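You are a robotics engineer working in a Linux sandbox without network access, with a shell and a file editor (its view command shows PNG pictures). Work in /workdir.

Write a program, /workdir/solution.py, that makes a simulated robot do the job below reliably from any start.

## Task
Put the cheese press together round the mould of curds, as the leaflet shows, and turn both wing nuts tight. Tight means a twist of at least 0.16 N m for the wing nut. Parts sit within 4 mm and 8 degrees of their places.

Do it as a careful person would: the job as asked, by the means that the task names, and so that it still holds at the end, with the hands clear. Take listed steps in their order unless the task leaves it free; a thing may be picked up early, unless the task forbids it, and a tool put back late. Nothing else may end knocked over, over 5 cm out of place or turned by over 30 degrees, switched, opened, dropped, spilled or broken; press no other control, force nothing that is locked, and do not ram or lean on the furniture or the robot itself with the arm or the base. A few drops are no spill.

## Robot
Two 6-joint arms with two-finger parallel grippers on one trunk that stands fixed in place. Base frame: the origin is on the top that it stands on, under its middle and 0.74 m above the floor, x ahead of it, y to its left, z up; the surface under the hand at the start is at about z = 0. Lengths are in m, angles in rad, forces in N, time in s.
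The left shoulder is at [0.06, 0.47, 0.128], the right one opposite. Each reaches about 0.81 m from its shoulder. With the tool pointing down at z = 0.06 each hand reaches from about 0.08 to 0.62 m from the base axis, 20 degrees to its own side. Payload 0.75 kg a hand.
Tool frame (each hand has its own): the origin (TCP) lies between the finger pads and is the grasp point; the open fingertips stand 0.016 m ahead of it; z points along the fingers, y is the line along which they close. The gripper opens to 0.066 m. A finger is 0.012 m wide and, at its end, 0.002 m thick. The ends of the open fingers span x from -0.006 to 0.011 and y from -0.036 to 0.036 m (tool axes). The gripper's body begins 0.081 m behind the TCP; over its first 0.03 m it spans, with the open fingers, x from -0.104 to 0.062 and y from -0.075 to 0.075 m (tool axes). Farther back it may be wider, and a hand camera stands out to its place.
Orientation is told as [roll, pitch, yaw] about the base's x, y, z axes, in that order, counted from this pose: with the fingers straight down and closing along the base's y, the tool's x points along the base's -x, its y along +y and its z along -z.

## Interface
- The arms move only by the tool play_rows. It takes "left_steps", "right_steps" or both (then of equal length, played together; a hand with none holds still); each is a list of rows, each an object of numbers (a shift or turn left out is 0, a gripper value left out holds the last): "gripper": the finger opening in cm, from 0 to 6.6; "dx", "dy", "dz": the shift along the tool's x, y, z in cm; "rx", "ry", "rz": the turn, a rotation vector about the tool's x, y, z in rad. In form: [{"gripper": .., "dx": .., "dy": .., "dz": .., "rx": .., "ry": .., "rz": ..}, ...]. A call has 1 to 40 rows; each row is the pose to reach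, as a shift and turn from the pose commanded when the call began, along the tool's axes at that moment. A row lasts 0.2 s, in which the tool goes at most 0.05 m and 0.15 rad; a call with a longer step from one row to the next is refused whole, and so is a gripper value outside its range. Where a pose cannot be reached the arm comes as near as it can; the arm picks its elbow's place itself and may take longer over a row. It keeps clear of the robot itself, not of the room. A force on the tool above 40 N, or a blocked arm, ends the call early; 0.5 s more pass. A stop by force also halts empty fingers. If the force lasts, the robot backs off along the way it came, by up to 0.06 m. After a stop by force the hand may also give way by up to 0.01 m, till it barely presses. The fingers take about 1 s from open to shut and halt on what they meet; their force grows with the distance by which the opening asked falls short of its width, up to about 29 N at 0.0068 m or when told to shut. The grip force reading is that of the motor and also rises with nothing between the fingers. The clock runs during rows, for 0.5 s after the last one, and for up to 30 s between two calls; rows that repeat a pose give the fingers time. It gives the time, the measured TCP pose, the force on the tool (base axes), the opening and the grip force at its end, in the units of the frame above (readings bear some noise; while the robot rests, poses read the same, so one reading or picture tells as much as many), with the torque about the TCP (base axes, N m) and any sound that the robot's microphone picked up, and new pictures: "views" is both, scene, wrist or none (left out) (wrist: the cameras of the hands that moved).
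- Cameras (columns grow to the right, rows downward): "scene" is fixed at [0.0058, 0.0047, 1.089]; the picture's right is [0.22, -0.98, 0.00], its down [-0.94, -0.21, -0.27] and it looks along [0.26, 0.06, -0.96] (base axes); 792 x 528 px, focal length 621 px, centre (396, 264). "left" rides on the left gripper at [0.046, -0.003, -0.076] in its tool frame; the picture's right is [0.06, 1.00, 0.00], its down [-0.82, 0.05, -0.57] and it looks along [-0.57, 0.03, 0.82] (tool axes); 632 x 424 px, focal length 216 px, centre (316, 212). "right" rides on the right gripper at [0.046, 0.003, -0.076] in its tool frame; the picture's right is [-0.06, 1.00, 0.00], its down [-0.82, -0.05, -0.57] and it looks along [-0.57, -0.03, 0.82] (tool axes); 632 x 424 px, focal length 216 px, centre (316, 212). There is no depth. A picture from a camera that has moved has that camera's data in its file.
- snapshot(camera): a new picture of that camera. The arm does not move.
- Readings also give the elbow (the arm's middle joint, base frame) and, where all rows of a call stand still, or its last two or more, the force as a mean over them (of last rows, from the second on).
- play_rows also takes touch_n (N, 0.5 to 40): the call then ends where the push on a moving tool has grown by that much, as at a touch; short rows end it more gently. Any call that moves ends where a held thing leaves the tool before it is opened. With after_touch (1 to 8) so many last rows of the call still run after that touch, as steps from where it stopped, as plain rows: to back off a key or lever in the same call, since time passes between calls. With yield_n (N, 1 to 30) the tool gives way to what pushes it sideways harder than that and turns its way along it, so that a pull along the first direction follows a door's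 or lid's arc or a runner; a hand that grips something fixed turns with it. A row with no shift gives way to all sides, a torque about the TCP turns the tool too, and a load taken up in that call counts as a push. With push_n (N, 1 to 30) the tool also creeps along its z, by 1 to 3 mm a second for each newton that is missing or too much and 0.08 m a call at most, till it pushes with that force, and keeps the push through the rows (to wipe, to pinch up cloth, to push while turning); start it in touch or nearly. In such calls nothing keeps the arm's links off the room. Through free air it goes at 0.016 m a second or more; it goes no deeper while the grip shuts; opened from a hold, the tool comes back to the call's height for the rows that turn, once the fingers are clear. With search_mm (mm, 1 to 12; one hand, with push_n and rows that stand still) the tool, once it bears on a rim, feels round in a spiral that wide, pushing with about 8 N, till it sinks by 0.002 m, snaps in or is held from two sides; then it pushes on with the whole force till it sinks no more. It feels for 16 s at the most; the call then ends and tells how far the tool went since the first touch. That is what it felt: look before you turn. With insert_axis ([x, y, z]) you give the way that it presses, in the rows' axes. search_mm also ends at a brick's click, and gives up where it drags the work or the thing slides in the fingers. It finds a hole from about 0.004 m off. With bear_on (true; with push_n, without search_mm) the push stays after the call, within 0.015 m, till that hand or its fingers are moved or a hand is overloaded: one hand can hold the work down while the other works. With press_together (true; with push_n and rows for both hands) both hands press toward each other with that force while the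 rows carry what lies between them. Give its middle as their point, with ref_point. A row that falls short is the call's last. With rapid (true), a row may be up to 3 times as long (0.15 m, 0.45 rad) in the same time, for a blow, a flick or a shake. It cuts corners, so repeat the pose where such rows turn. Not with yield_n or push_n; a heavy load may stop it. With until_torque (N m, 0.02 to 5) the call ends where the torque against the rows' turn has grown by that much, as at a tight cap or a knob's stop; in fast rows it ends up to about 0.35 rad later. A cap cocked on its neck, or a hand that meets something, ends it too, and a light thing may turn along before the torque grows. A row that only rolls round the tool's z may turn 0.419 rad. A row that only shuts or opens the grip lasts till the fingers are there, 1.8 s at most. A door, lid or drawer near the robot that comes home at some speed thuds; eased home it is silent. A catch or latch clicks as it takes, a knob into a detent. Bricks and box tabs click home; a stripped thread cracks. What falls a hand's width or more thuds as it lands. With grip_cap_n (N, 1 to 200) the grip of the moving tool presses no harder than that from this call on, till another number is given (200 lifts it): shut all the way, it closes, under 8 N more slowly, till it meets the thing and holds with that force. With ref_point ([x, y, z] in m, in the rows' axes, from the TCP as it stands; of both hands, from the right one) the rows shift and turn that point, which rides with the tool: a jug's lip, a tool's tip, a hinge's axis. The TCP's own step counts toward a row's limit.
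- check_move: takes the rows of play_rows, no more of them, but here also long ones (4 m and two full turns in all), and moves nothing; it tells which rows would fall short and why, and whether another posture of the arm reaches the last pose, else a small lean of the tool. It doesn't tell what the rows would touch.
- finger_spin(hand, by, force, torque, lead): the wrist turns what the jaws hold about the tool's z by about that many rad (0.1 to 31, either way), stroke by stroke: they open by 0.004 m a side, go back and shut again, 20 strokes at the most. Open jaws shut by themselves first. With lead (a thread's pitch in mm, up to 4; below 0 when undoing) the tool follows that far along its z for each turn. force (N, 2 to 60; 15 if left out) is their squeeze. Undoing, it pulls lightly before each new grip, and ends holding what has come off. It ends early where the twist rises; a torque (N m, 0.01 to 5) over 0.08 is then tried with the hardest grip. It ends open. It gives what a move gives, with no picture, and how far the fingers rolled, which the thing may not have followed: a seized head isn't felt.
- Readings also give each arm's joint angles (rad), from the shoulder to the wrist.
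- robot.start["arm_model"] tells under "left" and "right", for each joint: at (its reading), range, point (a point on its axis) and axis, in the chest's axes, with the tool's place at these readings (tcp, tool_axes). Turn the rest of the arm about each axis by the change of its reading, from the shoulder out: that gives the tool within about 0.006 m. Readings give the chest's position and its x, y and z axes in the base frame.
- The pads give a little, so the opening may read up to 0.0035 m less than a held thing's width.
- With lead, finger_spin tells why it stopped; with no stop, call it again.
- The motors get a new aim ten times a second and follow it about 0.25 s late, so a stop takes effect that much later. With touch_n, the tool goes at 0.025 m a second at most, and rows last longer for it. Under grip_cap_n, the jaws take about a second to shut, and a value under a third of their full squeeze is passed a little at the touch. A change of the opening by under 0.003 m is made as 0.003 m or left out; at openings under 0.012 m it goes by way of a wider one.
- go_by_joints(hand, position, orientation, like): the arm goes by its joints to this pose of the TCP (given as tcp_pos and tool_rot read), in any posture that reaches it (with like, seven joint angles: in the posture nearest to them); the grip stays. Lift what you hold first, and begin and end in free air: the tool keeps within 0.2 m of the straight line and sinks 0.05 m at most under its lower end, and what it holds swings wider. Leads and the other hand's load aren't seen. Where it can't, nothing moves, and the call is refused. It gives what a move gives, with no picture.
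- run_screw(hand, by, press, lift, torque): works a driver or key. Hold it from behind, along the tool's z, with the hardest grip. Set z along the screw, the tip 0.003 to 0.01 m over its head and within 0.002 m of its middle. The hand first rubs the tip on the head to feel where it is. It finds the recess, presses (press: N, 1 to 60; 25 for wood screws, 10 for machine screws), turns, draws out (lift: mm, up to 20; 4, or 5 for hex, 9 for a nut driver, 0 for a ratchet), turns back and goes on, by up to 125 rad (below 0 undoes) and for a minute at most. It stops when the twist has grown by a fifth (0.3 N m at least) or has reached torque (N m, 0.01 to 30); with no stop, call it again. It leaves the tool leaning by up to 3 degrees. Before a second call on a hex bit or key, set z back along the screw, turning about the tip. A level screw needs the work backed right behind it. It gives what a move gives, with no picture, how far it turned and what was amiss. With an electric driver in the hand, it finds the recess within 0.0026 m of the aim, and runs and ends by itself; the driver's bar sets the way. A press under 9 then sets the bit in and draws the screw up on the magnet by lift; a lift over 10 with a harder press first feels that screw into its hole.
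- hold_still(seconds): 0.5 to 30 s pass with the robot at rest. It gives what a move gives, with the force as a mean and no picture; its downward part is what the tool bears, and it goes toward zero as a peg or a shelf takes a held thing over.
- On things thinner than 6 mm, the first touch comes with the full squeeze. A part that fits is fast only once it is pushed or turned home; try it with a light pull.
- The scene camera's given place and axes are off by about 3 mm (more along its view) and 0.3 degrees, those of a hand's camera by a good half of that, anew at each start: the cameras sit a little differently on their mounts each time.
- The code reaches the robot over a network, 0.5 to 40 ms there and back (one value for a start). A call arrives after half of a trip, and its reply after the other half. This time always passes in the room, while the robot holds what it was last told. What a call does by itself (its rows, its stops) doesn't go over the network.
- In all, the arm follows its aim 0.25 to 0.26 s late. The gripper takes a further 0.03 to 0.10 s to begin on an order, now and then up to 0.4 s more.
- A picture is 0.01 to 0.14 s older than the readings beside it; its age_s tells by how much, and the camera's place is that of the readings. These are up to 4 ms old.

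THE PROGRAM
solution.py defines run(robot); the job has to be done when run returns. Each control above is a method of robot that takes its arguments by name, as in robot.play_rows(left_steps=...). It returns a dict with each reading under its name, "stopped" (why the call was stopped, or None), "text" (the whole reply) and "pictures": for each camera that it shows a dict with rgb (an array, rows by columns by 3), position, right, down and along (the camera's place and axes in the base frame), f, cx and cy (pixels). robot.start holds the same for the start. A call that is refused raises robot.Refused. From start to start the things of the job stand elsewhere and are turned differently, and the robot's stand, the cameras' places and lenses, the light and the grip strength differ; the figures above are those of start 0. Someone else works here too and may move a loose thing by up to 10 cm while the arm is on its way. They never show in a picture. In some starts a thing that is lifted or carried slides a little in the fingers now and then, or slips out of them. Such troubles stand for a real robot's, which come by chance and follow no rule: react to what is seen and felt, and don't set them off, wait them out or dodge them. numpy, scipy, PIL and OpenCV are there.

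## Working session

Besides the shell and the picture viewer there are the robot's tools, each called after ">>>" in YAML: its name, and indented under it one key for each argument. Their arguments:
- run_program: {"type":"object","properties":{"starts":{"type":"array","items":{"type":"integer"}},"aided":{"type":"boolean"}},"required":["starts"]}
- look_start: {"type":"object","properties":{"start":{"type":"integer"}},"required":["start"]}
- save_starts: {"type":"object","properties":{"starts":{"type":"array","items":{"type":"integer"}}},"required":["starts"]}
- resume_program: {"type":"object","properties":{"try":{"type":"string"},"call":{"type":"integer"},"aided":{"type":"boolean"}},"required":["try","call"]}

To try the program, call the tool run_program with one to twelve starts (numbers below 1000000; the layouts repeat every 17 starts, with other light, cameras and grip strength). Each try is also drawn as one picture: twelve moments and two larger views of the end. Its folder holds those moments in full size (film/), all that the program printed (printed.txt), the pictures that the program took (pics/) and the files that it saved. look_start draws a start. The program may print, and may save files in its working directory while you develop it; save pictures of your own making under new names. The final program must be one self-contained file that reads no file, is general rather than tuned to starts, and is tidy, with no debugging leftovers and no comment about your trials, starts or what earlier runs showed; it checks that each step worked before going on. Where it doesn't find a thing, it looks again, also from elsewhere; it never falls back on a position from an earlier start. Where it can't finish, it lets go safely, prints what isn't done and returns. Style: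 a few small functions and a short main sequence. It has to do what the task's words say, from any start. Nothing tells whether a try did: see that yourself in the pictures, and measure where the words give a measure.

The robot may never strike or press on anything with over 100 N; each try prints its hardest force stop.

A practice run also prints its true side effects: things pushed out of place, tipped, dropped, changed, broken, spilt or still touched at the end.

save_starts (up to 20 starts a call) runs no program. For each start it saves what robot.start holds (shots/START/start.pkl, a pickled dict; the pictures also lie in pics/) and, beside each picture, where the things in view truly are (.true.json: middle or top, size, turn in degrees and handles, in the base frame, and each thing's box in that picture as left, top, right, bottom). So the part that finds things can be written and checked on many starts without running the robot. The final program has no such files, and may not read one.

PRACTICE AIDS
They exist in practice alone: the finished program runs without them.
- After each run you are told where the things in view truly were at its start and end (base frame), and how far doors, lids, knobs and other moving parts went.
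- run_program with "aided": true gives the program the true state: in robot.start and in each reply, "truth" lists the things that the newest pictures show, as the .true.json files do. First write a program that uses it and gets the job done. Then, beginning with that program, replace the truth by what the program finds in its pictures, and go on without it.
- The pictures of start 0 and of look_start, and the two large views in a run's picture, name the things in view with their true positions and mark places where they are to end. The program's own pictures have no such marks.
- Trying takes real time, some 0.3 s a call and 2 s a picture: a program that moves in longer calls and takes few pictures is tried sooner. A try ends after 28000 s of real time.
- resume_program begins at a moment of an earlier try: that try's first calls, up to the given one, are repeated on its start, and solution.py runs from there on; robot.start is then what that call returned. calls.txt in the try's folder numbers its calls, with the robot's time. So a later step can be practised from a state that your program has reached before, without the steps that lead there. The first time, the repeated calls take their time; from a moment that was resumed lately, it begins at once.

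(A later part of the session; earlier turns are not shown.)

>>> run_program:
  starts: [51,53,54,57,52,56,58,59,60,61,63,66]
  aided: true

```text
start 51: the program ran to its end; ended at 4235 s after 2748 calls; force stops 0; side effects: none; picture: runs/051_start51/film.png
truly, at the start (base frame, m): cheese press base middle [0.403, 0.064, 0.1], turned -2.0 degrees; drip tray middle [0.453, 0.24, 0.007], turned -72.0 degrees; draining dish middle [0.222, 0.278, 0.011], turned -42.0 degrees; curd mould middle [0.354, -0.346, 0.035], turned 22.0 degrees; wooden follower middle [0.465, -0.198, 0.015], turned -154.0 degrees; pusher block middle [0.073, -0.169, 0.017], turned 125.0 degrees; pressure bar middle [0.213, -0.013, 0.01], turned -100.0 degrees; pressure gauge middle [0.405, 0.375, 0.036], turned -90.0 degrees; press spring middle [0.336, 0.482, 0.015], turned -72.0 degrees; brass collar middle [0.28, 0.445, 0.004], turned -169.0 degrees; press spring middle [0.414, -0.068, 0.015], turned 82.0 degrees; brass collar middle [0.08, -0.07, 0.004], turned -104.0 degrees; wing nut middle [0.115, 0.049, 0.008], turned -165.0 degrees; wing nut middle [0.217, -0.264, 0.008], turned -19.0 degrees; leaflet middle [0.684, -0.017, 0.133], turned -90.0 degrees
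truly, at the end (base frame, m): cheese press base middle [0.374, 0.052, 0.1], turned -9.0 degrees; drip tray middle [0.375, 0.051, 0.037], turned -43.0 degrees; draining dish middle [0.376, 0.052, 0.044], turned 47.0 degrees; curd mould middle [0.375, 0.052, 0.073], turned -28.0 degrees; wooden follower middle [0.374, 0.052, 0.101], turned -160.0 degrees; pusher block middle [0.373, 0.052, 0.115], turned 163.0 degrees; pressure bar middle [0.373, 0.052, 0.142], turned -8.0 degrees; pressure gauge middle [0.373, 0.052, 0.166], turned 173.0 degrees; press spring middle [0.46, 0.039, 0.167], turned -31.0 degrees; brass collar middle [0.286, 0.065, 0.186], turned -129.0 degrees; press spring middle [0.286, 0.065, 0.167], turned 49.0 degrees; brass collar middle [0.46, 0.039, 0.186], turned -8.0 degrees; wing nut middle [0.287, 0.065, 0.202], turned -54.0 degrees; wing nut middle [0.461, 0.039, 0.202], turned 0.0 degrees
Setback: the follower does not lie as it did
Setback: there is no clear way for the right arm
Setback: there is no clear way for the right arm
Setback: there is no clear way for the right arm
Setback: there is no clear way for the right arm
Setback: there is no clear way for the right arm
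Setback: there is no clear way for the right arm
Setback: there is no clear way for the right arm
Setback: there is no clear way for the right arm
NOT DONE leave the press where it stood

start 53: the program ran to its end; ended at 2988 s after 1811 calls; force stops 0; side effects: none; picture: runs/051_start53/film.png
truly, at the start (base frame, m): cheese press base middle [0.311, -0.083, 0.1], turned -89.0 degrees; drip tray middle [0.375, 0.164, 0.007], turned -90.0 degrees; draining dish middle [0.202, 0.143, 0.011], turned -75.0 degrees; curd mould middle [0.114, -0.304, 0.035], turned -169.0 degrees; wooden follower middle [0.271, -0.285, 0.015], turned -60.0 degrees; pusher block middle [0.458, -0.126, 0.017], turned -49.0 degrees; pressure bar middle [0.179, -0.066, 0.01], turned 78.0 degrees; pressure gauge middle [0.355, 0.275, 0.036], turned -90.0 degrees; press spring middle [0.418, 0.034, 0.015], turned 34.0 degrees; brass collar middle [0.214, 0.339, 0.004], turned -116.0 degrees; press spring middle [0.411, -0.255, 0.015], turned 88.0 degrees; brass collar middle [0.4, -0.388, 0.004], turned 93.0 degrees; wing nut middle [0.481, 0.003, 0.008], turned -138.0 degrees; wing nut middle [0.241, -0.435, 0.008], turned -110.0 degrees; leaflet middle [0.625, -0.062, 0.133], turned -91.0 degrees
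truly, at the end (base frame, m): cheese press base middle [0.305, -0.075, 0.1], turned -85.0 degrees; drip tray middle [0.305, -0.075, 0.037], turned -127.0 degrees; draining dish middle [0.305, -0.075, 0.044], turned -104.0 degrees; curd mould middle [0.306, -0.076, 0.073], turned -77.0 degrees; wooden follower middle [0.305, -0.076, 0.101], turned -40.0 degrees; pusher block middle [0.305, -0.075, 0.115], turned -1.0 degrees; pressure bar middle [0.306, -0.075, 0.142], turned 95.0 degrees; pressure gauge middle [0.306, -0.075, 0.166], turned -85.0 degrees; press spring middle [0.298, 0.013, 0.167], turned 90.0 degrees; brass collar middle [0.298, 0.013, 0.186], turned -10.0 degrees; press spring middle [0.313, -0.163, 0.167], turned 47.0 degrees; brass collar middle [0.313, -0.163, 0.186], turned 126.0 degrees; wing nut middle [0.298, 0.012, 0.202], turned -59.0 degrees; wing nut middle [0.312, -0.163, 0.202], turned -130.0 degrees; dairy towel middle [0.63, -0.47, 0.008], turned -82.0 degrees
done

start 54: the program ran to its end; ended at 3047 s after 1841 calls; force stops 0; side effects: none; picture: runs/051_start54/film.png
truly, at the start (base frame, m): cheese press base middle [0.312, 0.038, 0.1], turned -179.0 degrees; drip tray middle [0.396, 0.199, 0.007], turned -98.0 degrees; draining dish middle [0.127, 0.29, 0.011], turned 20.0 degrees; curd mould middle [0.305, -0.336, 0.035], turned -154.0 degrees; wooden follower middle [0.467, -0.117, 0.015], turned 119.0 degrees; pusher block middle [0.006, -0.275, 0.017], turned -96.0 degrees; pressure bar middle [0.12, -0.053, 0.01], turned -99.0 degrees; pressure gauge middle [0.355, 0.325, 0.036], turned -90.0 degrees; press spring middle [0.292, 0.246, 0.015], turned 165.0 degrees; brass collar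 middle [0.088, 0.155, 0.004], turned 104.0 degrees; press spring middle [0.092, -0.286, 0.015], turned 3.0 degrees; brass collar middle [0.25, -0.088, 0.004], turned -62.0 degrees; wing nut middle [0.306, 0.4, 0.008], turned -176.0 degrees; wing nut middle [0.441, -0.283, 0.008], turned -44.0 degrees; leaflet middle [0.644, -0.02, 0.133], turned -90.0 degrees
truly, at the end (base frame, m): cheese press base middle [0.315, 0.054, 0.1], turned 179.0 degrees; drip tray middle [0.316, 0.053, 0.037], turned -39.0 degrees; draining dish middle [0.316, 0.053, 0.044], turned -170.0 degrees; curd mould middle [0.316, 0.054, 0.073], turned 160.0 degrees; wooden follower middle [0.316, 0.053, 0.101], turned 109.0 degrees; pusher block middle [0.316, 0.054, 0.115], turned 57.0 degrees; pressure bar middle [0.315, 0.054, 0.142], turned -1.0 degrees; pressure gauge middle [0.316, 0.054, 0.166], turned 179.0 degrees; press spring middle [0.404, 0.052, 0.167], turned -135.0 degrees; brass collar middle [0.404, 0.052, 0.186], turned -151.0 degrees; press spring middle [0.228, 0.054, 0.167], turned -129.0 degrees; brass collar middle [0.228, 0.054, 0.186], turned -91.0 degrees; wing nut middle [0.227, 0.055, 0.202], turned -82.0 degrees; wing nut middle [0.403, 0.052, 0.202], turned -56.0 degrees; dairy towel middle [0.63, -0.42, 0.008], turned -82.0 degrees
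Setback: the dish does not lie as it did
done

start 57: the program ran to its end; ended at 3375 s after 2078 calls; force stops 0; side effects: none; picture: runs/051_start57/film.png
truly, at the start (base frame, m): cheese press base middle [0.405, -0.042, 0.1], turned -3.0 degrees; drip tray middle [0.446, 0.144, 0.007], turned -52.0 degrees; draining dish middle [0.22, 0.145, 0.011], turned -2.0 degrees; curd mould middle [0.337, -0.2, 0.035], turned -89.0 degrees; wooden follower middle [0.427, -0.446, 0.015], turned 134.0 degrees; pusher block middle [0.051, -0.217, 0.017], turned 46.0 degrees; pressure bar middle [0.215, -0.07, 0.01], turned -90.0 degrees; pressure gauge middle [0.405, 0.275, 0.036], turned -90.0 degrees; press spring middle [0.543, 0.334, 0.015], turned -22.0 degrees; brass collar middle [0.205, 0.316, 0.004], turned -131.0 degrees; press spring middle [0.449, -0.242, 0.015], turned 157.0 degrees; brass collar middle [0.121, -0.151, 0.004], turned -29.0 degrees; wing nut middle [0.012, 0.128, 0.008], turned 139.0 degrees; wing nut middle [0.258, 0.016, 0.008], turned 104.0 degrees; leaflet middle [0.678, -0.068, 0.133], turned -88.0 degrees
truly, at the end (base frame, m): cheese press base middle [0.385, -0.071, 0.1], turned -8.0 degrees; drip tray middle [0.385, -0.071, 0.037], turned -16.0 degrees; draining dish middle [0.384, -0.071, 0.044], turned 96.0 degrees; curd mould middle [0.383, -0.071, 0.073], turned -143.0 degrees; wooden follower middle [0.383, -0.071, 0.101], turned 142.0 degrees; pusher block middle [0.382, -0.072, 0.115], turned -101.0 degrees; pressure bar middle [0.384, -0.072, 0.142], turned 172.0 degrees; pressure gauge middle [0.383, -0.072, 0.166], turned 172.0 degrees; press spring middle [0.297, -0.059, 0.167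], turned -24.0 degrees; brass collar middle [0.297, -0.059, 0.186], turned -46.0 degrees; press spring middle [0.471, -0.084, 0.167], turned 90.0 degrees; brass collar middle [0.471, -0.084, 0.186], turned -159.0 degrees; wing nut middle [0.472, -0.084, 0.202], turned -167.0 degrees; wing nut middle [0.297, -0.058, 0.202], turned -9.0 degrees
Setback: the spring does not go in
Setback: there is no clear way for the right arm
Setback: there is no clear way for the right arm
Setback: there is no clear way for the right arm
Setback: there is no clear way for the right arm
Setback: the right arm was at the end of its reach
Setback: the right arm was at the end of its reach
Setback: the right arm was at the end of its reach
Setback: the right arm was at the end of its reach
Setback: the right arm was at the end of its reach
Setback: the right arm was at the end of its reach
Setback: the right arm was at the end of its reach
Setback: the right arm was at the end of its reach
GAVE UP too many setbacks

start 52: the program ran to its end; ended at 2298 s after 916 calls; force stops 0; side effects: none; picture: runs/051_start52/film.png
truly, at the start (base frame, m): cheese press base middle [0.486, -0.084, 0.1], turned 79.0 degrees; drip tray middle [0.457, 0.138, 0.007], turned 91.0 degrees; draining dish middle [0.276, 0.071, 0.011], turned -29.0 degrees; curd mould middle [0.284, -0.281, 0.035], turned -124.0 degrees; wooden follower middle [0.484, -0.296, 0.015], turned -120.0 degrees; pusher block middle [0.144, -0.302, 0.017], turned -39.0 degrees; pressure bar middle [0.229, -0.139, 0.01], turned -20.0 degrees; press spring middle [0.573, 0.28, 0.015], turned 46.0 degrees; brass collar middle [0.212, 0.283, 0.004], turned 25.0 degrees; press spring middle [0.466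, -0.459, 0.015], turned -92.0 degrees; brass collar middle [0.276, -0.396, 0.004], turned 17.0 degrees; wing nut middle [0.297, 0.212, 0.008], turned -168.0 degrees; wing nut middle [0.364, -0.391, 0.008], turned 64.0 degrees; leaflet middle [0.694, -0.07, 0.133], turned -90.0 degrees
truly, at the end (base frame, m): cheese press base middle [0.486, -0.084, 0.1], turned 79.0 degrees; drip tray middle [0.486, -0.084, 0.037], turned 20.0 degrees; draining dish middle [0.486, -0.084, 0.044], turned -55.0 degrees; curd mould middle [0.486, -0.084, 0.073], turned -64.0 degrees; wooden follower middle [0.486, -0.083, 0.101], turned -84.0 degrees; pusher block middle [0.487, -0.084, 0.115], turned 52.0 degrees; pressure bar middle [0.486, -0.083, 0.142], turned 79.0 degrees; pressure gauge middle [0.426, 0.328, 0.004], turned -123.0 degrees; press spring middle [0.573, 0.28, 0.015], turned 46.0 degrees; brass collar middle [0.212, 0.283, 0.004], turned 25.0 degrees; press spring middle [0.466, -0.459, 0.015], turned -92.0 degrees; brass collar middle [0.276, -0.396, 0.004], turned 17.0 degrees; wing nut middle [0.297, 0.212, 0.008], turned -168.0 degrees; wing nut middle [0.364, -0.391, 0.008], turned 64.0 degrees
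Setback: TEST DROP of the block
Setback: TEST DROP of the block
Setback: the bar does not lie as it did
Setback: TEST DROP of the gauge
Setback: no way is found to bring the gauge to its place
Setback: no way is found to bring the gauge to its place
Setback: no way is found to bring the gauge to its place
Setback: no way is found to bring the gauge to its place
Setback: no way is found to bring the gauge to its place
Setback: no way is found to bring the gauge to its place
Setback: no way is found to bring the gauge to its place
NOT DONE fit the gauge

start 56: the program ran to its end; ended at 3585 s after 1143 calls; force stops 0; side effects: none; picture: runs/051_start56/film.png
truly, at the start (base frame, m): cheese press base middle [0.268, 0.017, 0.1], turned -90.0 degrees; drip tray middle [0.551, 0.378, 0.007], turned 179.0 degrees; draining dish middle [0.169, 0.317, 0.011], turned 104.0 degrees; curd mould middle [0.282, -0.239, 0.035], turned 174.0 degrees; wooden follower middle [0.451, 0.049, 0.015], turned 95.0 degrees; pusher block middle [0.409, -0.203, 0.017], turned -161.0 degrees; pressure bar middle [0.114, 0.094, 0.01], turned 108.0 degrees; pressure gauge middle [0.355, 0.375, 0.036], turned -90.0 degrees; press spring middle [0.321, 0.202, 0.015], turned -83.0 degrees; brass collar middle [0.467, 0.137, 0.004], turned 171.0 degrees; press spring middle [0.025, -0.14, 0.015], turned -132.0 degrees; brass collar middle [0.123, -0.157, 0.004], turned -57.0 degrees; wing nut middle [0.378, 0.18, 0.008], turned -155.0 degrees; wing nut middle [0.212, -0.33, 0.008], turned 28.0 degrees; leaflet middle [0.636, -0.008, 0.133], turned -93.0 degrees
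truly, at the end (base frame, m): cheese press base middle [0.268, 0.017, 0.1], turned -90.0 degrees; drip tray middle [0.268, 0.017, 0.037], turned 150.0 degrees; draining dish middle [0.268, 0.017, 0.044], turned 1.0 degrees; curd mould middle [0.268, 0.017, 0.073], turned -128.0 degrees; wooden follower middle [0.268, 0.018, 0.101], turned 85.0 degrees; pusher block middle [0.268, 0.017, 0.115], turned 79.0 degrees; pressure bar middle [0.268, 0.016, 0.142], turned 90.0 degrees; pressure gauge middle [0.366, 0.459, 0.012], turned 80.0 degrees; press spring middle [0.321, 0.202, 0.015], turned -83.0 degrees; brass collar middle [0.467, 0.137, 0.004], turned 171.0 degrees; press spring middle [0.025, -0.14, 0.015], turned -132.0 degrees; brass collar middle [0.123, -0.157, 0.004], turned -57.0 degrees; wing nut middle [0.378, 0.18, 0.008], turned -155.0 degrees; wing nut middle [0.212, -0.33, 0.008], turned 28.0 degrees
Setback: TEST DROP of the block
Setback: TEST DROP of the block
Setback: the right arm was stopped in row 4 (right hand): the held thing left the tool; the commanded pose is now the measured one
Setback: the left arm was stopped in row 4 (left hand): the held thing left the tool; the commanded pose is now the measured one
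Setback: TEST DROP of the gauge
Setback: the gauge does not lie as it did
Setback: it does not show which way up the gauge lies
Setback: it does not show which way up the gauge lies
Setback: no way is found to bring the gauge to its place
Setback: it does not show which way up the gauge lies
Setback: no way is found to bring the gauge to its place
Setback: no way is found to bring the gauge to its place
NOT DONE fit the gauge

start 58: the program ran to its end; ended at 1379 s after 625 calls; force stops 0; side effects: none; picture: runs/051_start58/film.png
truly, at the start (base frame, m): cheese press base middle [0.346, -0.06, 0.1], turned -92.0 degrees; drip tray middle [0.462, 0.14, 0.007], turned 84.0 degrees; draining dish middle [0.284, 0.168, 0.011], turned -72.0 degrees; curd mould middle [0.509, -0.079, 0.035], turned -53.0 degrees; wooden follower middle [0.277, -0.515, 0.015], turned -51.0 degrees; pusher block middle [0.399, -0.347, 0.017], turned -29.0 degrees; pressure bar middle [0.161, -0.158, 0.01], turned 51.0 degrees; pressure gauge middle [0.405, 0.275, 0.036], turned -90.0 degrees; press spring middle [0.145, 0.298, 0.015], turned -56.0 degrees; brass collar middle [0.149, 0.159, 0.004], turned 143.0 degrees; press spring middle [0.335, -0.229, 0.015], turned -109.0 degrees; brass collar middle [0.216, -0.31, 0.004], turned 177.0 degrees; wing nut middle [0.536, 0.264, 0.008], turned -31.0 degrees; wing nut middle [0.295, -0.393, 0.008], turned 125.0 degrees; leaflet middle [0.695, -0.062, 0.133], turned -90.0 degrees
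truly, at the end (base frame, m): cheese press base middle [0.346, -0.06, 0.1], turned -92.0 degrees; drip tray middle [0.346, -0.061, 0.037], turned 67.0 degrees; draining dish middle [0.346, -0.06, 0.044], turned -151.0 degrees; curd mould middle [0.346, -0.059, 0.073], turned -40.0 degrees; wooden follower middle [0.346, -0.06, 0.101], turned 6.0 degrees; pusher block middle [0.41, -0.24, 0.024], turned 88.0 degrees; pressure bar middle [0.161, -0.158, 0.01], turned 51.0 degrees; pressure gauge middle [0.405, 0.275, 0.036], turned -90.0 degrees; press spring middle [0.145, 0.298, 0.015], turned -56.0 degrees; brass collar middle [0.149, 0.159, 0.004], turned 143.0 degrees; press spring middle [0.335, -0.229, 0.015], turned -109.0 degrees; brass collar middle [0.216, -0.31, 0.004], turned 177.0 degrees; wing nut middle [0.536, 0.264, 0.008], turned -31.0 degrees; wing nut middle [0.295, -0.393, 0.008], turned 125.0 degrees
Setback: TEST DROP of the block
Setback: TEST DROP of the block
Setback: the right arm was stopped in row 4 (right hand): the held thing left the tool; the commanded pose is now the measured one
Setback: it does not show which way up the block lies
Setback: it does not show which way up the block lies
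Setback: it does not show which way up the block lies
Setback: it does not show which way up the block lies
Setback: it does not show which way up the block lies
NOT DONE fit the block

start 59: the program ran to its end; ended at 1890 s after 778 calls; force stops 0; side effects: none; picture: runs/051_start59/film.png
truly, at the start (base frame, m): cheese press base middle [0.326, -0.056, 0.1], turned 171.0 degrees; drip tray middle [0.449, 0.131, 0.007], turned -104.0 degrees; draining dish middle [0.282, 0.133, 0.011], turned -72.0 degrees; curd mould middle [0.281, -0.317, 0.035], turned -81.0 degrees; wooden follower middle [0.428, -0.238, 0.015], turned 2.0 degrees; pusher block middle [0.08, -0.286, 0.017], turned 102.0 degrees; pressure bar middle [0.162, -0.074, 0.01], turned -90.0 degrees; pressure gauge middle [0.355, 0.275, 0.036], turned -90.0 degrees; press spring middle [0.089, 0.231, 0.015], turned -39.0 degrees; brass collar middle [0.1, 0.275, 0.004], turned -11.0 degrees; press spring middle [0.372, -0.468, 0.015], turned 125.0 degrees; brass collar middle [0.084, -0.04, 0.004], turned -153.0 degrees; wing nut middle [0.174, 0.113, 0.008], turned 139.0 degrees; wing nut middle [0.187, -0.42, 0.008], turned 12.0 degrees; leaflet middle [0.644, -0.071, 0.133], turned -89.0 degrees
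truly, at the end (base frame, m): cheese press base middle [0.326, -0.056, 0.1], turned 171.0 degrees; drip tray middle [0.327, -0.056, 0.037], turned -100.0 degrees; draining dish middle [0.327, -0.055, 0.044], turned -5.0 degrees; curd mould middle [0.327, -0.055, 0.073], turned -152.0 degrees; wooden follower middle [0.327, -0.055, 0.101], turned -3.0 degrees; pusher block middle [0.327, -0.056, 0.115], turned 111.0 degrees; pressure bar middle [0.326, -0.055, 0.142], turned 171.0 degrees; pressure gauge middle [0.304, 0.284, 0.018], turned -80.0 degrees; press spring middle [0.089, 0.231, 0.015], turned -39.0 degrees; brass collar middle [0.1, 0.275, 0.004], turned -11.0 degrees; press spring middle [0.403, -0.395, 0.015], turned 126.0 degrees; brass collar middle [0.084, -0.04, 0.004], turned -153.0 degrees; wing nut middle [0.174, 0.113, 0.008], turned 139.0 degrees; wing nut middle [0.187, -0.42, 0.008], turned 12.0 degrees; dairy towel middle [0.63, -0.47, 0.008], turned -82.0 degrees
Setback: TEST DROP of the block
Setback: it does not show which way up the block lies
Setback: the block does not lie as it did
Setback: the block does not lie as it did
Setback: the block does not lie as it did
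Setback: the block does not lie as it did
Setback: TEST DROP of the block
Setback: TEST DROP of the gauge
Setback: no way is found to bring the gauge to its place
Setback: no way is found to bring the gauge to its place
Setback: no way is found to bring the gauge to its place
Setback: no way is found to bring the gauge to its place
Setback: no way is found to bring the gauge to its place
GAVE UP too many setbacks

start 60: the program ran to its end; ended at 4267 s after 1218 calls; force stops 0; side effects: none; picture: runs/051_start60/film.png
truly, at the start (base frame, m): cheese press base middle [0.436, -0.061, 0.1], turned 12.0 degrees; drip tray middle [0.384, 0.138, 0.007], turned 45.0 degrees; draining dish middle [0.149, 0.072, 0.011], turned -69.0 degrees; curd mould middle [0.076, -0.185, 0.035], turned 90.0 degrees; wooden follower middle [0.498, -0.26, 0.015], turned 162.0 degrees; pusher block middle [0.323, -0.512, 0.017], turned 144.0 degrees; pressure bar middle [0.263, -0.162, 0.01], turned -95.0 degrees; pressure gauge middle [0.405, 0.275, 0.036], turned -90.0 degrees; press spring middle [0.185, 0.296, 0.015], turned -139.0 degrees; brass collar middle [0.298, 0.364, 0.004], turned 84.0 degrees; press spring middle [0.385, -0.311, 0.015], turned 90.0 degrees; brass collar middle [0.247, -0.374, 0.004], turned -123.0 degrees; wing nut middle [0.449, 0.294, 0.008], turned -122.0 degrees; wing nut middle [0.181, -0.335, 0.008], turned 17.0 degrees; leaflet middle [0.689, -0.103, 0.133], turned -88.0 degrees
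truly, at the end (base frame, m): cheese press base middle [0.436, -0.061, 0.1], turned 12.0 degrees; drip tray middle [0.435, -0.061, 0.037], turned 130.0 degrees; draining dish middle [0.437, -0.06, 0.044], turned -114.0 degrees; curd mould middle [0.437, -0.06, 0.073], turned -3.0 degrees; wooden follower middle [0.436, -0.06, 0.101], turned 162.0 degrees; pusher block middle [0.436, -0.06, 0.115], turned 151.0 degrees; pressure bar middle [0.436, -0.062, 0.142], turned -168.0 degrees; pressure gauge middle [0.34, 0.372, 0.012], turned 2.0 degrees; press spring middle [0.185, 0.296, 0.015], turned -139.0 degrees; brass collar middle [0.298, 0.364, 0.004], turned 84.0 degrees; press spring middle [0.385, -0.311, 0.015], turned 90.0 degrees; brass collar middle [0.247, -0.374, 0.004], turned -123.0 degrees; wing nut middle [0.449, 0.294, 0.008], turned -122.0 degrees; wing nut middle [0.181, -0.335, 0.008], turned 17.0 degrees
Setback: TEST DROP of the block
Setback: TEST DROP of the block
Setback: TEST DROP of the gauge
Setback: no way is found to bring the gauge to its place
Setback: no way is found to bring the gauge to its place
Setback: no way is found to bring the gauge to its place
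Setback: no way is found to bring the gauge to its place
Setback: no way is found to bring the gauge to its place
Setback: no way is found to bring the gauge to its place
Setback: no way is found to bring the gauge to its place
NOT DONE fit the gauge

start 61: the program ran to its end; ended at 1944 s after 834 calls; force stops 0; side effects: none; picture: runs/051_start61/film.png
truly, at the start (base frame, m): cheese press base middle [0.392, 0.048, 0.1], turned -4.0 degrees; drip tray middle [0.438, 0.239, 0.007], turned 7.0 degrees; draining dish middle [0.244, 0.268, 0.011], turned -84.0 degrees; curd mould middle [0.34, -0.224, 0.035], turned 151.0 degrees; wooden follower middle [0.491, -0.192, 0.015], turned -114.0 degrees; pusher block middle [0.469, -0.383, 0.017], turned -162.0 degrees; pressure bar middle [0.195, 0.027, 0.01], turned -86.0 degrees; pressure gauge middle [0.405, 0.375, 0.036], turned -90.0 degrees; press spring middle [0.277, 0.368, 0.015], turned 50.0 degrees; brass collar middle [0.471, 0.432, 0.004], turned 80.0 degrees; press spring middle [0.385, -0.119, 0.015], turned 14.0 degrees; brass collar middle [0.171, -0.377, 0.004], turned 8.0 degrees; wing nut middle [0.086, 0.246, 0.008], turned -106.0 degrees; wing nut middle [0.092, -0.225, 0.008], turned -100.0 degrees; leaflet middle [0.67, 0.046, 0.133], turned -90.0 degrees
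truly, at the end (base frame, m): cheese press base middle [0.392, 0.048, 0.1], turned -4.0 degrees; drip tray middle [0.392, 0.049, 0.037], turned 19.0 degrees; draining dish middle [0.392, 0.049, 0.044], turned 5.0 degrees; curd mould middle [0.393, 0.049, 0.073], turned 102.0 degrees; wooden follower middle [0.392, 0.048, 0.101], turned -115.0 degrees; pusher block middle [0.392, 0.048, 0.115], turned 56.0 degrees; pressure bar middle [0.392, 0.047, 0.142], turned -4.0 degrees; pressure gauge middle [0.448, 0.431, 0.01], turned -76.0 degrees; press spring middle [0.277, 0.368, 0.015], turned 50.0 degrees; press spring middle [0.385, -0.119, 0.015], turned 14.0 degrees; brass collar middle [0.171, -0.377, 0.004], turned 8.0 degrees; wing nut middle [0.086, 0.246, 0.008], turned -106.0 degrees; wing nut middle [0.092, -0.225, 0.008], turned -100.0 degrees
Setback: TEST DROP of the block
Setback: TEST DROP of the block
Setback: TEST DROP of the gauge
Setback: no way is found to bring the gauge to its place
Setback: no way is found to bring the gauge to its place
Setback: no way is found to bring the gauge to its place
Setback: no way is found to bring the gauge to its place
Setback: no way is found to bring the gauge to its place
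Setback: no way is found to bring the gauge to its place
Setback: no way is found to bring the gauge to its place
NOT DONE fit the gauge

start 63: the program ran to its end; ended at 1742 s after 722 calls; force stops 0; side effects: none; picture: runs/051_start63/film.png
truly, at the start (base frame, m): cheese press base middle [0.415, 0.076, 0.1], turned 175.0 degrees; drip tray middle [0.461, 0.294, 0.007], turned 41.0 degrees; draining dish middle [0.288, 0.29, 0.011], turned -86.0 degrees; curd mould middle [0.211, -0.146, 0.035], turned -2.0 degrees; wooden follower middle [0.429, -0.089, 0.015], turned 19.0 degrees; pusher block middle [0.422, -0.354, 0.017], turned -40.0 degrees; pressure bar middle [0.202, 0.09, 0.01], turned 73.0 degrees; pressure gauge middle [0.405, 0.425, 0.036], turned -90.0 degrees; press spring middle [0.199, 0.304, 0.015], turned 99.0 degrees; brass collar middle [0.264, 0.445, 0.004], turned -142.0 degrees; press spring middle [0.073, -0.135, 0.015], turned -155.0 degrees; brass collar middle [0.074, 0.028, 0.004], turned -8.0 degrees; wing nut middle [0.434, 0.546, 0.008], turned 28.0 degrees; wing nut middle [0.152, -0.274, 0.008], turned -59.0 degrees; dairy towel middle [0.68, -0.32, 0.008], turned -82.0 degrees; garden cabbage middle [0.67, -0.78, 0.068], turned -90.0 degrees
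truly, at the end (base frame, m): cheese press base middle [0.415, 0.076, 0.1], turned 175.0 degrees; drip tray middle [0.415, 0.077, 0.037], turned 51.0 degrees; draining dish middle [0.416, 0.076, 0.044], turned -5.0 degrees; curd mould middle [0.417, 0.076, 0.073], turned -6.0 degrees; wooden follower middle [0.416, 0.076, 0.101], turned 1.0 degrees; pusher block middle [0.417, 0.076, 0.115], turned -139.0 degrees; pressure bar middle [0.416, 0.076, 0.142], turned -5.0 degrees; pressure gauge middle [0.392, 0.518, 0.004], turned 18.0 degrees; press spring middle [0.199, 0.304, 0.015], turned 99.0 degrees; brass collar middle [0.264, 0.445, 0.004], turned -142.0 degrees; press spring middle [0.073, -0.135, 0.015], turned -155.0 degrees; brass collar middle [0.074, 0.028, 0.004], turned -8.0 degrees; wing nut middle [0.434, 0.546, 0.008], turned 28.0 degrees; wing nut middle [0.152, -0.274, 0.008], turned -59.0 degrees
Setback: TEST DROP of the block
Setback: TEST DROP of the block
Setback: TEST DROP of the gauge
Setback: no way is found to bring the gauge to its place
Setback: no way is found to bring the gauge to its place
Setback: no way is found to bring the gauge to its place
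Setback: no way is found to bring the gauge to its place
Setback: no way is found to bring the gauge to its place
Setback: no way is found to bring the gauge to its place
Setback: no way is found to bring the gauge to its place
NOT DONE fit the gauge

start 66: the program ran to its end; ended at 3947 s after 1188 calls; force stops 0; side effects: none; picture: runs/051_start66/film.png
truly, at the start (base frame, m): cheese press base middle [0.379, 0.015, 0.1], turned -95.0 degrees; drip tray middle [0.548, 0.365, 0.007], turned 155.0 degrees; draining dish middle [0.245, 0.245, 0.011], turned 2.0 degrees; curd mould middle [0.262, -0.25, 0.035], turned -100.0 degrees; wooden follower middle [0.418, -0.179, 0.015], turned -81.0 degrees; pusher block middle [0.383, -0.298, 0.017], turned -168.0 degrees; pressure bar middle [0.168, 0.002, 0.01], turned 107.0 degrees; pressure gauge middle [0.405, 0.375, 0.036], turned -90.0 degrees; press spring middle [0.332, 0.432, 0.015], turned 24.0 degrees; brass collar middle [0.363, 0.195, 0.004], turned -82.0 degrees; press spring middle [0.069, -0.132, 0.015], turned -52.0 degrees; brass collar middle [0.486, -0.391, 0.004], turned -27.0 degrees; wing nut middle [0.499, 0.181, 0.008], turned 160.0 degrees; wing nut middle [0.076, -0.072, 0.008], turned 63.0 degrees; leaflet middle [0.658, 0.027, 0.133], turned -91.0 degrees
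truly, at the end (base frame, m): cheese press base middle [0.379, 0.015, 0.1], turned -95.0 degrees; drip tray middle [0.381, 0.015, 0.037], turned -178.0 degrees; draining dish middle [0.38, 0.014, 0.044], turned -74.0 degrees; curd mould middle [0.38, 0.015, 0.073], turned -28.0 degrees; wooden follower middle [0.38, 0.016, 0.101], turned -88.0 degrees; pusher block middle [0.381, 0.016, 0.115], turned -117.0 degrees; pressure bar middle [0.379, 0.015, 0.142], turned 84.0 degrees; pressure gauge middle [0.376, 0.358, 0.026], turned -91.0 degrees; press spring middle [0.332, 0.432, 0.015], turned 24.0 degrees; brass collar middle [0.363, 0.195, 0.004], turned -82.0 degrees; press spring middle [0.069, -0.132, 0.015], turned -52.0 degrees; brass collar middle [0.486, -0.391, 0.004], turned -27.0 degrees; wing nut middle [0.499, 0.181, 0.008], turned 160.0 degrees; wing nut middle [0.076, -0.072, 0.008], turned 63.0 degrees
Setback: TEST DROP of the block
Setback: TEST DROP of the block
Setback: TEST DROP of the gauge
Setback: it does not show which way up the gauge lies
Setback: no gauge can be found
Setback: no gauge can be found
Setback: it does not show which way up the gauge lies
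Setback: no way is found to bring the gauge to its place
Setback: no gauge can be found
Setback: it does not show which way up the gauge lies
NOT DONE fit the gauge
```

```bash
cd /workdir && grep -v '^\.' runs/051_start51/all.txt | tail -60 | cut -c1-220; echo ------; grep -v '^\.' runs/051_start57/all.txt | tail -70 | cut -c1-220
```

```text
== nut call 1909 cpu 356
## nut left cost 2.5 pick [-20.   0.   0.] put [-5.  0.  0.] 
   believed [-87.   -1.  208.7  -0.1  -1.  -29.5] true [-89.4  -0.7 203.  226.  -30. ]
   peck [0. 0.] left 10.8 [ 3.1 -7.9  9.8]
   rolled [ 3.  -7.2 11. ] [0.01 0.11 0.07]
   pull [ 2.56 -3.26  5.27] [-8.7 10.8 -6.4]
   pull [ 0.57 -0.45  3.04] [ 10.1 -13.5   5.5]
   peck [1.8 0. ] left 10.3 [ 3.1 -5.3  6.7]
   rolled [ 6.  -8.2  8.6] [0.02 0.08 0.09]
   pull [ 2.45 -2.45  5.  ] [-9.1 12.4 -7.1]
   pull [ 0.89 -0.5   2.72] [  9.7 -12.6   5.6]
   peck [0.9  1.56] left 9.3 [-7.3  4.   4.3]
   rolled [-9.   5.5  3.9] [-0.23 -0.03  0.14]
   pull [-0.08  0.03  0.2 ] [-10.   13.3  -7.2]
   pull [ 0.15 -0.21  0.18] [-11.7  15.1 -10.3]
== nut call 2017 cpu 369
== start_nuts call 2017 cpu 369
   believed [ -3.8   0.5  38.4  -0.2   0.2 -45.1] true [ -4.5   0.   38.  108.  -23. ]
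   stack t(1,0) d(4,-1) m(4,-2) f(3,-2) b(3,-2) b(1,1)
## rim right [34.35 -0.39 41.75]
   believed [ -1.4  -0.   38.5  -0.1  -0.2 -45.1] true [ -1.8  -0.9  38.  108.  -23. ]
   stack t(1,0) d(3,0) m(2,0) f(2,0) b(1,0) b(0,1)
== centre_mould call 2064 cpu 381
== round call 2399 cpu 407
   z 190.9 gap 15.4 [0.3  0.35 0.31 0.29 0.24 0.37 0.4  0.44] [-5.  4. -3.]
   z 190.9 gap 15.0 [0.17 0.25 0.26 0.18 0.34 0.35 0.33 0.44] [ 5. -8.  4.]
== round call 2651 cpu 423
   z 190.8 gap 15.0 [0.34 0.35 0.33 0.44 0.29 0.38 0.32 0.5 ] [-1. -1.  5.]
   z 190.8 gap 15.4 [0.38 0.32 0.5  0.3  0.35 0.33 0.3  0.44] [  7. -11.   3.]
== round call 2715 cpu 431
== tighten call 2715 cpu 431
## drag left 0.175 > 0.014 19 [60.74  0.   60.  ]
   hauled [ 8.5  -5.22  3.64] [-11.4  19.9   4.2]
   hauled [ 8.5  -5.22  3.64] [-11.4  19.9   4.2]
   hauled [ 8.5  -5.22  3.64] [-11.4  19.9   4.2]
## drag right 0.038 > 0.021 5 [-60.4   0.   60. ]
SETBACK call 2733 log 186: there is no clear way for the right arm
== setback call 2733 cpu 443
## drag right 0.038 > 0.021 5 [-60.4   0.   60. ]
SETBACK call 2735 log 186: there is no clear way for the right arm
== setback call 2735 cpu 453
## drag right 0.038 > 0.021 5 [-60.4   0.   60. ]
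SETBACK call 2737 log 186: there is no clear way for the right arm
== setback call 2737 cpu 464
## drag right 0.038 > 0.021 5 [-60.4   0.   60. ]
SETBACK call 2739 log 186: there is no clear way for the right arm
== setback call 2739 cpu 474
## drag right 0.038 > 0.021 5 [-60.4   0.   60. ]
SETBACK call 2741 log 186: there is no clear way for the right arm
== setback call 2741 cpu 485
## drag right 0.038 > 0.021 5 [-60.4   0.   60. ]
SETBACK call 2743 log 186: there is no clear way for the right arm
== setback call 2743 cpu 495
## drag right 0.038 > 0.021 5 [-60.4   0.   60. ]
SETBACK call 2745 log 186: there is no clear way for the right arm
== setback call 2745 cpu 505
## drag right 0.038 > 0.021 5 [-60.4   0.   60. ]
SETBACK call 2747 log 186: there is no clear way for the right arm
== setback call 2747 cpu 516
== clear_off call 2748 cpu 516
------
   hauled [ 1.75 -7.6  -0.8 ] [ 4.  13.1 -1.4]
   hauled [ 1.75 -7.6  -0.8 ] [ 4.  13.1 -1.4]
## drag right 0.053 > -0.001 7 [60.79  0.   70.  ]
   hauled [-8.39 -0.51  0.48] [13.7  7.  -8.9]
   hauled [-8.39 -0.51  0.48] [13.7  7.  -8.9]
   hauled [-8.39 -0.51  0.48] [13.7  7.  -8.9]
[124] near nut [249.  15.] lean 90 score 0.37 off 2
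## nut left cost 9.4 pick [-74.  -0.  50.] put [-99.  27. -40.] RELAY
== nut call 1165 cpu 270
[132] near nut [  4. 120.] lean 90 score 0.50 off 1
## nut right cost 2.1 pick [36.  0.  0.] put [-2.  0.  0.] 
   believed [ 88.9  -1.1 208.3  -2.7   0.3  -0.6] true [ 88.5  -1.9 207.  230.   -1. ]
   peck [0. 0.] left 5.9 [-7.3 -9.9  7.4]
   rolled [-2.1 -4.5  6.1] [-0.16  0.29  0.12]
   pull [-1.06 -0.33  0.26] [ -4.5  -3.  -17.6]
   pull [-1.22 -0.21  1.79] [ -3.5  -1.9 -18.6]
== nut call 1228 cpu 290
## nut left cost 9.6 pick [-65.  -0.  50.] put [ 74. -27. -40.] RELAY
== nut call 1263 cpu 310
## nut right cost 2.7 pick [34.  0.  0.] put [-1.  0.  0.] 
   believed [-91.3   0.6 208.8  -0.2   0.9   0.5] true [-92.   1. 208. 231.   0.]
   peck [0. 0.] left 5.6 [-2.5 -6.2  1.6]
   rolled [-0.1 -3.2  4.5] [-0.13  0.15  0.1 ]
   pull [0.07 0.02 0.01] [-10.4 -10.8  -7.8]
   pull [-0.03  0.07  0.17] [ -0.1  -0.8 -10.2]
== nut call 1336 cpu 329
== start_nuts call 1336 cpu 329
   believed [ -1.3  -1.9  38.8  -0.3  -0.2 -45. ] true [ -0.6  -2.2  38.  108.   45. ]
   stack t(0,0) d(-1,1) m(-1,2) f(-1,1) b(-1,1) b(-1,0)
## rim right [-52.11   0.01  41.72]
   believed [ -0.5  -0.4  38.3   0.3   0.1 -45. ] true [ -0.  -0.  38. 108.  46.]
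   stack t(0,0) d(0,-1) m(0,0) f(-1,-1) b(-1,-1) b(-1,-1)
== centre_mould call 1381 cpu 342
[156] nut nut: moved [-0.47  1.5   0.89  0.03 -0.56 -0.78] sup 0.76/0.48 n 124
== round call 1713 cpu 365
   z 190.9 gap 15.0 [0.19 0.2  0.31 0.33 0.34 0.41 0.41 0.58] [1. 0. 0.]
   z 190.9 gap 15.0 [0.12 0.13 0.18 0.28 0.34 0.36 0.34 0.43] [-3. -4.  3.]
== round call 1964 cpu 382
   z 190.7 gap 15.3 [0.43 0.22 0.29 0.31 0.27 0.22 0.22 0.94] [-0. -4.  1.]
   z 190.8 gap 15.0 [0.29 0.31 0.27 0.22 0.22 0.94 0.2  0.43] [4. 2. 1.]
== round call 2016 cpu 388
== tighten call 2016 cpu 388
## drag right 0.228 > 0.019 22 [-60.94   0.    70.  ]
   hauled [1.72 6.18 2.66] [ -7.5 -18.6   5.7]
   hauled [1.72 6.18 2.66] [ -7.5 -18.6   5.7]
   hauled [1.72 6.18 2.66] [ -7.5 -18.6   5.7]
SETBACK call 2031 log 182: there is no clear way for the right arm
== setback call 2031 cpu 397
SETBACK call 2036 log 182: there is no clear way for the right arm
== setback call 2036 cpu 405
SETBACK call 2041 log 182: there is no clear way for the right arm
== setback call 2041 cpu 412
SETBACK call 2046 log 182: there is no clear way for the right arm
== setback call 2046 cpu 420
SETBACK call 2050 log 182: the right arm was at the end of its reach
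== setback call 2050 cpu 420
SETBACK call 2054 log 182: the right arm was at the end of its reach
== setback call 2054 cpu 420
SETBACK call 2058 log 182: the right arm was at the end of its reach
== setback call 2058 cpu 420
SETBACK call 2062 log 182: the right arm was at the end of its reach
== setback call 2062 cpu 420
SETBACK call 2066 log 182: the right arm was at the end of its reach
== setback call 2066 cpu 420
SETBACK call 2070 log 182: the right arm was at the end of its reach
== setback call 2070 cpu 420
SETBACK call 2074 log 182: the right arm was at the end of its reach
== setback call 2074 cpu 420
SETBACK call 2078 log 182: the right arm was at the end of its reach
== setback call 2078 cpu 420
```

```bash
cd /workdir && cat src/j_drag.py; diff src_048/e_room.py src/e_room.py; diff src_048/d_arm.py src/d_arm.py; diff src_048/k_main.py src/k_main.py
```

```text
# ---------------------------------------------------------------- sliding the press

RODS = np.array([[ROD_X, 0, 0], [-ROD_X, 0, 0]])
EASY_REACH, TRAIL_LENGTH = 0.475, 0.225
BACK = pose([0, 0, -0.035])
RIM_GRIPS = tilted(*((0, 0, side * 50.2, 62.5, 7.5, 3, 18) for side in (1, -1)))


def out_of_reach(room, T):
    """By how much, with the base at pose T, a rod is too far away for a hand to stand upright over it."""
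    return max(min(norm((rod - arm.shoulder)[:2]) for arm in room.arms) for rod in apply(T, RODS)) - EASY_REACH


def out_of_place(room, T):
    """How far, with the base at pose T, a rod is from where it stood at first."""
    return norm(apply(T, RODS) - apply(room.home, RODS), axis=1).max()


def dragged(T, rod, shift):
    """The base's pose once one of its rods has been moved by a small shift."""
    out = unit(T[:3, :3] @ rod)
    spun = moved(T, spin=np.cross(out, shift) / TRAIL_LENGTH)
    return moved(spun, apply(T, rod) + shift - apply(spun, rod))


def drags(room, excess):
    """Straight moves of a rod that lessen an excess and touch nothing: cost, rod, the base's poses; the best first."""
    press = room.fitted()
    obstacles = Obstacles(room.fixed + room.things(*press), table=False)
    points = np.vstack([apply(part.seat, part.skin[::2]) for part in press])
    needed, found = min(0.015, obstacles.distance(apply(room.base.T, points)) - 2 * MM), []
    for rod, angle in itertools.product(RODS, np.arange(0, 360, 8) * DEG):
        poses, best = [room.base.T], excess(room, room.base.T) - 0.006
        while len(poses) < 22 and best > 0:
            poses = poses + [dragged(poses[-1], rod, 0.01 * turn(Z * angle)[:, 0])]
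            clearance, left = obstacles.distance(apply(poses[-1], points)), excess(room, poses[-1])
            if clearance < needed:
                break
            if left < best:
                best = left
                found.append((max(left, 0) + 0.001 * len(poses) - 0.5 * clearance, rod, poses))
    return sorted(found, key=lambda drag: drag[0])


def rod_hold(room, rod, poses):
    """The arm and the hand pose that best hold a rod low down all along a drag; None if there is none."""
    press, options = room.fitted(), []
    start = apply(poses[0], rod) + 0.05 * Z
    around = Obstacles(room.fixed + room.things(*press))
    own = Obstacles([(part.shape, part.seat) for part in press])
    for arm, heading, tilt in itertools.product(room.arms, np.arange(-120, 121, 15) * DEG, np.array([52, 60, 70]) * DEG):
        hand = arm.posed([*arm.stance(pose(start))[:3], heading, 0, tilt]) @ pose([-PAD_X * MM, 0, -0.007])
        stages = [(moved(hand, apply(T, rod) - apply(poses[0], rod)), T) for T in poses[::4] + poses[-1:]]
        stages += [(H @ BACK, T) for H, T in (stages[0], stages[-1])]
        strain = max(arm.strain(H) for H, _ in stages)
        if strain < np.inf:
            bodies = [(arm.body(H, 0.03), T) for H, T in stages]
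            clearance = min(min(around.distance(body), own.distance(apply(inv(T), body))) for body, T in bodies)
            if clearance > 0.006:
                options.append((strain + 0.02 / clearance, arm, hand))
    return min(options, key=lambda option: option[0])[1:] if options else None


def plan_drag(room, excess):
    """The best drag for which an arm can hold the rod: arm, hand pose, rod, the base's poses."""
    for _, rod, poses in drags(room, excess)[:150]:
        if hold := rod_hold(room, rod, poses):
            return *hold, rod, poses
    raise Setback("there is no room to slide the press")


def haul(arm, T):
    """Takes the hand to pose T against a load; the soft arm has to aim beyond it."""
    onward = unit(arm.miss(T) * [1, 1, 0])
    arm.go(T, 0.005)
    for _ in range(3):
        say("   hauled", arm.miss(T) * 1e3, arm.force)
        if arm.miss(T) @ onward > 0.014:
            arm.nudge(0.012 * onward)
    arm.relax()


def slide_press(room, excess, allowed):
    """Slides the press by one of its rods till an excess, out_of_reach or out_of_place, is less than allowed."""
    for _ in range(5):
        look_round(room)
        if excess(room, room.base.T) < allowed:
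            return
        arm, hand, rod, poses = plan_drag(room, excess)
        say("## drag", arm.side, "%.3f > %.3f" % (excess(room, poses[0]), excess(room, poses[-1])), len(poses), np.degrees(arm.stance(hand)[3:]))
        room.travel(arm, hand @ BACK, 0.03)
        arm.go(hand, 0.01)
        arm.settle(hand, 1.5 * MM)
        arm.set_gap(0.0)
        check_grip(arm, 7.5 * MM, "rod")
        haul(arm, moved(hand, apply(poses[-1], rod) - apply(poses[0], rod)))
        room.move_base(poses[min(round(norm((arm.hand - hand)[:2, 3]) / 0.01), len(poses) - 1)])
        arm.set_gap(0.03)
        arm.go(arm.hand @ BACK, 0.01)
    raise Setback("the press does not slide as it should")


def shift_mould(room, mould):
    """Takes the fitted mould by its rim, if a hand gets there, and slides it to the middle of the base."""
    found = holds(room, mould, mould.T, among=itertools.product(room.arms, RIM_GRIPS))
    for arm, grip in sorted(found, key=lambda key: found[key][0]):
        on_mould = inv(mould.T) @ found[arm, grip][1]
        room.park(arm.other)
        if room.travel_to_any(arm, [moved(mould.T @ on_mould, Z * HOVER)], grip.opening) and press_view(room, arm, mould, 0):
            say("## rim", arm.side, np.degrees(arm.stance(arm.hand)[3:]))
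            reach_round(arm, mould, mould.T @ on_mould, grip)
            arm.set_gap(0.0)
            check_grip(arm, grip.width, "mould")
            arm.settle(moved(mould.T @ on_mould, (room.base.T - mould.T)[:3, 3] * [1, 1, 0]), 0.5 * MM)
            return let_go(arm)


def centre_mould(room):
    """Sees to it that the mould still stands in the middle, which sliding the press may have changed."""
    mould = next(part for part in room.fitted() if part.kind == "mould")
    look_round(room)
    for within in (2 * MM, 2.4 * MM, 3 * MM, 3.5 * MM):
        if not measure(room, mould, 0.5):
            raise Setback("the mould does not show where it was put")
        report(room, None, mould)
        say("   stack", true_stack(room))
        count_as_fitted(room, mould, levelled(inv(room.base.T) @ mould.T, mould.seat[2, 3]))
        if norm(mould.seat[:2, 3]) < within:
            return
        shift_mould(room, mould)
    raise Setback("the mould does not stay in the middle")

67c67
<         self.begun, self.failed = None, []
---
>         self.handled, self.begun, self.failed = None, None, []
138a139,141
>     def can_leave(self, arm, T):
>         return bool(self.short_route(arm, T, arm.posed(PARKED), OPEN, 40))
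> 
140c143
<         """Takes an empty hand to the first of these poses that has a clear way; tells whether there was one."""
---
>         """Takes an empty hand to the first of these poses with a clear way there and back; tells whether there was one."""
142,143c145
<             poses = self.route(arm, arm.hand, T, OPEN, 40)
<             if poses:
---
>             if self.can_leave(arm, T) and (poses := self.route(arm, arm.hand, T, OPEN, 40)):
148,149c150,153
<     def park(self, arm):
<         if norm(arm.hand[:3, 3] - arm.posed(PARKED)[:3, 3]) > 0.03:
---
>     def park(self, *arms):
>         """Takes arms out of the way; one that is blocked goes last."""
>         away = [arm for arm in arms if not arm.parked]
>         for arm in sorted(away, key=lambda arm: len(away) > 1 and not self.can_leave(arm, arm.hand)):
151,152d154
< 
< 
117a118,121
>     @property
>     def parked(self):
>         return norm((self.hand - self.posed(PARKED))[:3, 3]) < 0.03
> 
244c248
<         """Moves the aim on from where it is, whatever the hand has made of it."""
---
>         """Moves the aim on from where it is, whatever the hand has made of it, as far as elbow and wrist allow."""
246c250,251
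<         self.play([self.inverse(P) for P in between(T, moved(T, shift), 0.008)])
---
>         aims = [self.inverse(P) for P in between(T, moved(T, shift), 0.008)]
>         self.play([aim for aim in aims if aim[2] >= min(self.aim[2], 0.4) and aim[4] <= max(self.aim[4], 2.16)])
33,34c33
<     for arm in room.arms:
<         room.park(arm)
---
>     room.park(*room.arms)
80c79,80
<         arm.nudge(Z * 0.05)
---
>         inwards = unit((arm.shoulder - arm.hand[:3, 3]) * [1, 1, 0])
>         arm.nudge(np.clip(0.275 - arm.hand[2, 3], 0.01, 0.055) * (Z + 0.75 * inwards))
97c97
<         elif norm(arm.hand[:3, 3] - arm.posed(PARKED)[:3, 3]) > 0.03:
---
>         elif not arm.parked:
106,107c106
<     for arm in room.arms:
<         room.park(arm)
---
>     room.park(*room.arms)
132,133c131,133
<     room = Room(robot)
<     left = list(itertools.dropwhile(lambda job: persist(room, *job[1:]), JOBS))
---
>     room, left = Room(robot), JOBS.copy()
>     while left and persist(room, *left[0][1:]):
>         left.pop(0)
```

```bash
cd /workdir && cat t31.py; ls runs/051_start57 | head -80; sed -n '2016,2056p' runs/051_start57/calls.txt | cut -c1-260
```

```text
from t2 import *
def state(run,call):
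    room=restore(None,pickle.load(open(f'runs/{run}/state_{call}.pkl','rb'))); room.scene=Bare(); return room
if __name__=='__main__':
  for half in(35,25):
    CAMERA_POST[1]=box(None,(-150,half),(-half,half),(0,900))
    room=state('043_start49',979); p,=room.loose('nut'); print(p.T[:3,3],lean(p.T)/DEG)
    H=pick_holds(room,p,p.T)
    for (a,g),(c,h) in sorted(H.items(),key=lambda x:x[1][0]): print('  ',a.side,'%.1f'%c,np.degrees(a.stance(h)[3:]).round(),bool(room.route(a,a.hand,moved(h,Z*HOVER),g.opening)))
all.txt
calls.txt
film
film.png
log.pkl
pics
printed.txt
solution.py
state_1041.pkl
state_1093.pkl
state_1165.pkl
state_1228.pkl
state_1263.pkl
state_1336.pkl
state_1381.pkl
state_146.pkl
state_1713.pkl
state_1964.pkl
state_200.pkl
state_2016.pkl
state_2031.pkl
state_2036.pkl
state_2041.pkl
state_2046.pkl
state_2050.pkl
state_2054.pkl
state_2058.pkl
state_2062.pkl
state_2066.pkl
state_2070.pkl
state_2074.pkl
state_2078.pkl
state_259.pkl
state_313.pkl
state_368.pkl
state_444.pkl
state_506.pkl
state_52.pkl
state_6.pkl
state_838.pkl
state_922.pkl
state_93.pkl
state_984.pkl
2016 3262.8 s play_rows
2017 3267.6 s play_rows
2018 3267.6 s snapshot
2019 3277.5 s play_rows
2020 3278.9 s play_rows
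2021 3279.6 s play_rows
2022 3280.3 s play_rows
2023 3281.0 s play_rows
2024 3282.2 s play_rows
2025 3283.1 s play_rows
2026 3291.6 s play_rows
2027 3292.5 s play_rows
2028 3293.2 s play_rows
2029 3294.3 s play_rows
2030 3295.3 s play_rows
2031 3296.6 s play_rows
2032 3305.8 s hold_still
2033 3306.7 s play_rows
2034 3307.6 s play_rows
2035 3309.1 s play_rows
2036 3309.9 s go_by_joints
2037 3318.5 s hold_still
2038 3319.4 s play_rows
2039 3320.3 s play_rows
2040 3321.8 s play_rows
2041 3322.6 s go_by_joints
2042 3331.6 s hold_still
2043 3332.5 s play_rows
2044 3333.4 s play_rows
2045 3335.0 s play_rows
2046 3335.7 s go_by_joints
2047 3344.8 s hold_still
2048 3345.5 s play_rows
2049 3346.4 s play_rows
2050 3347.5 s play_rows
2051 3349.1 s hold_still
2052 3349.8 s play_rows
2053 3350.7 s play_rows
2054 3351.4 s play_rows
2055 3352.9 s hold_still
2056 3353.6 s play_rows
```

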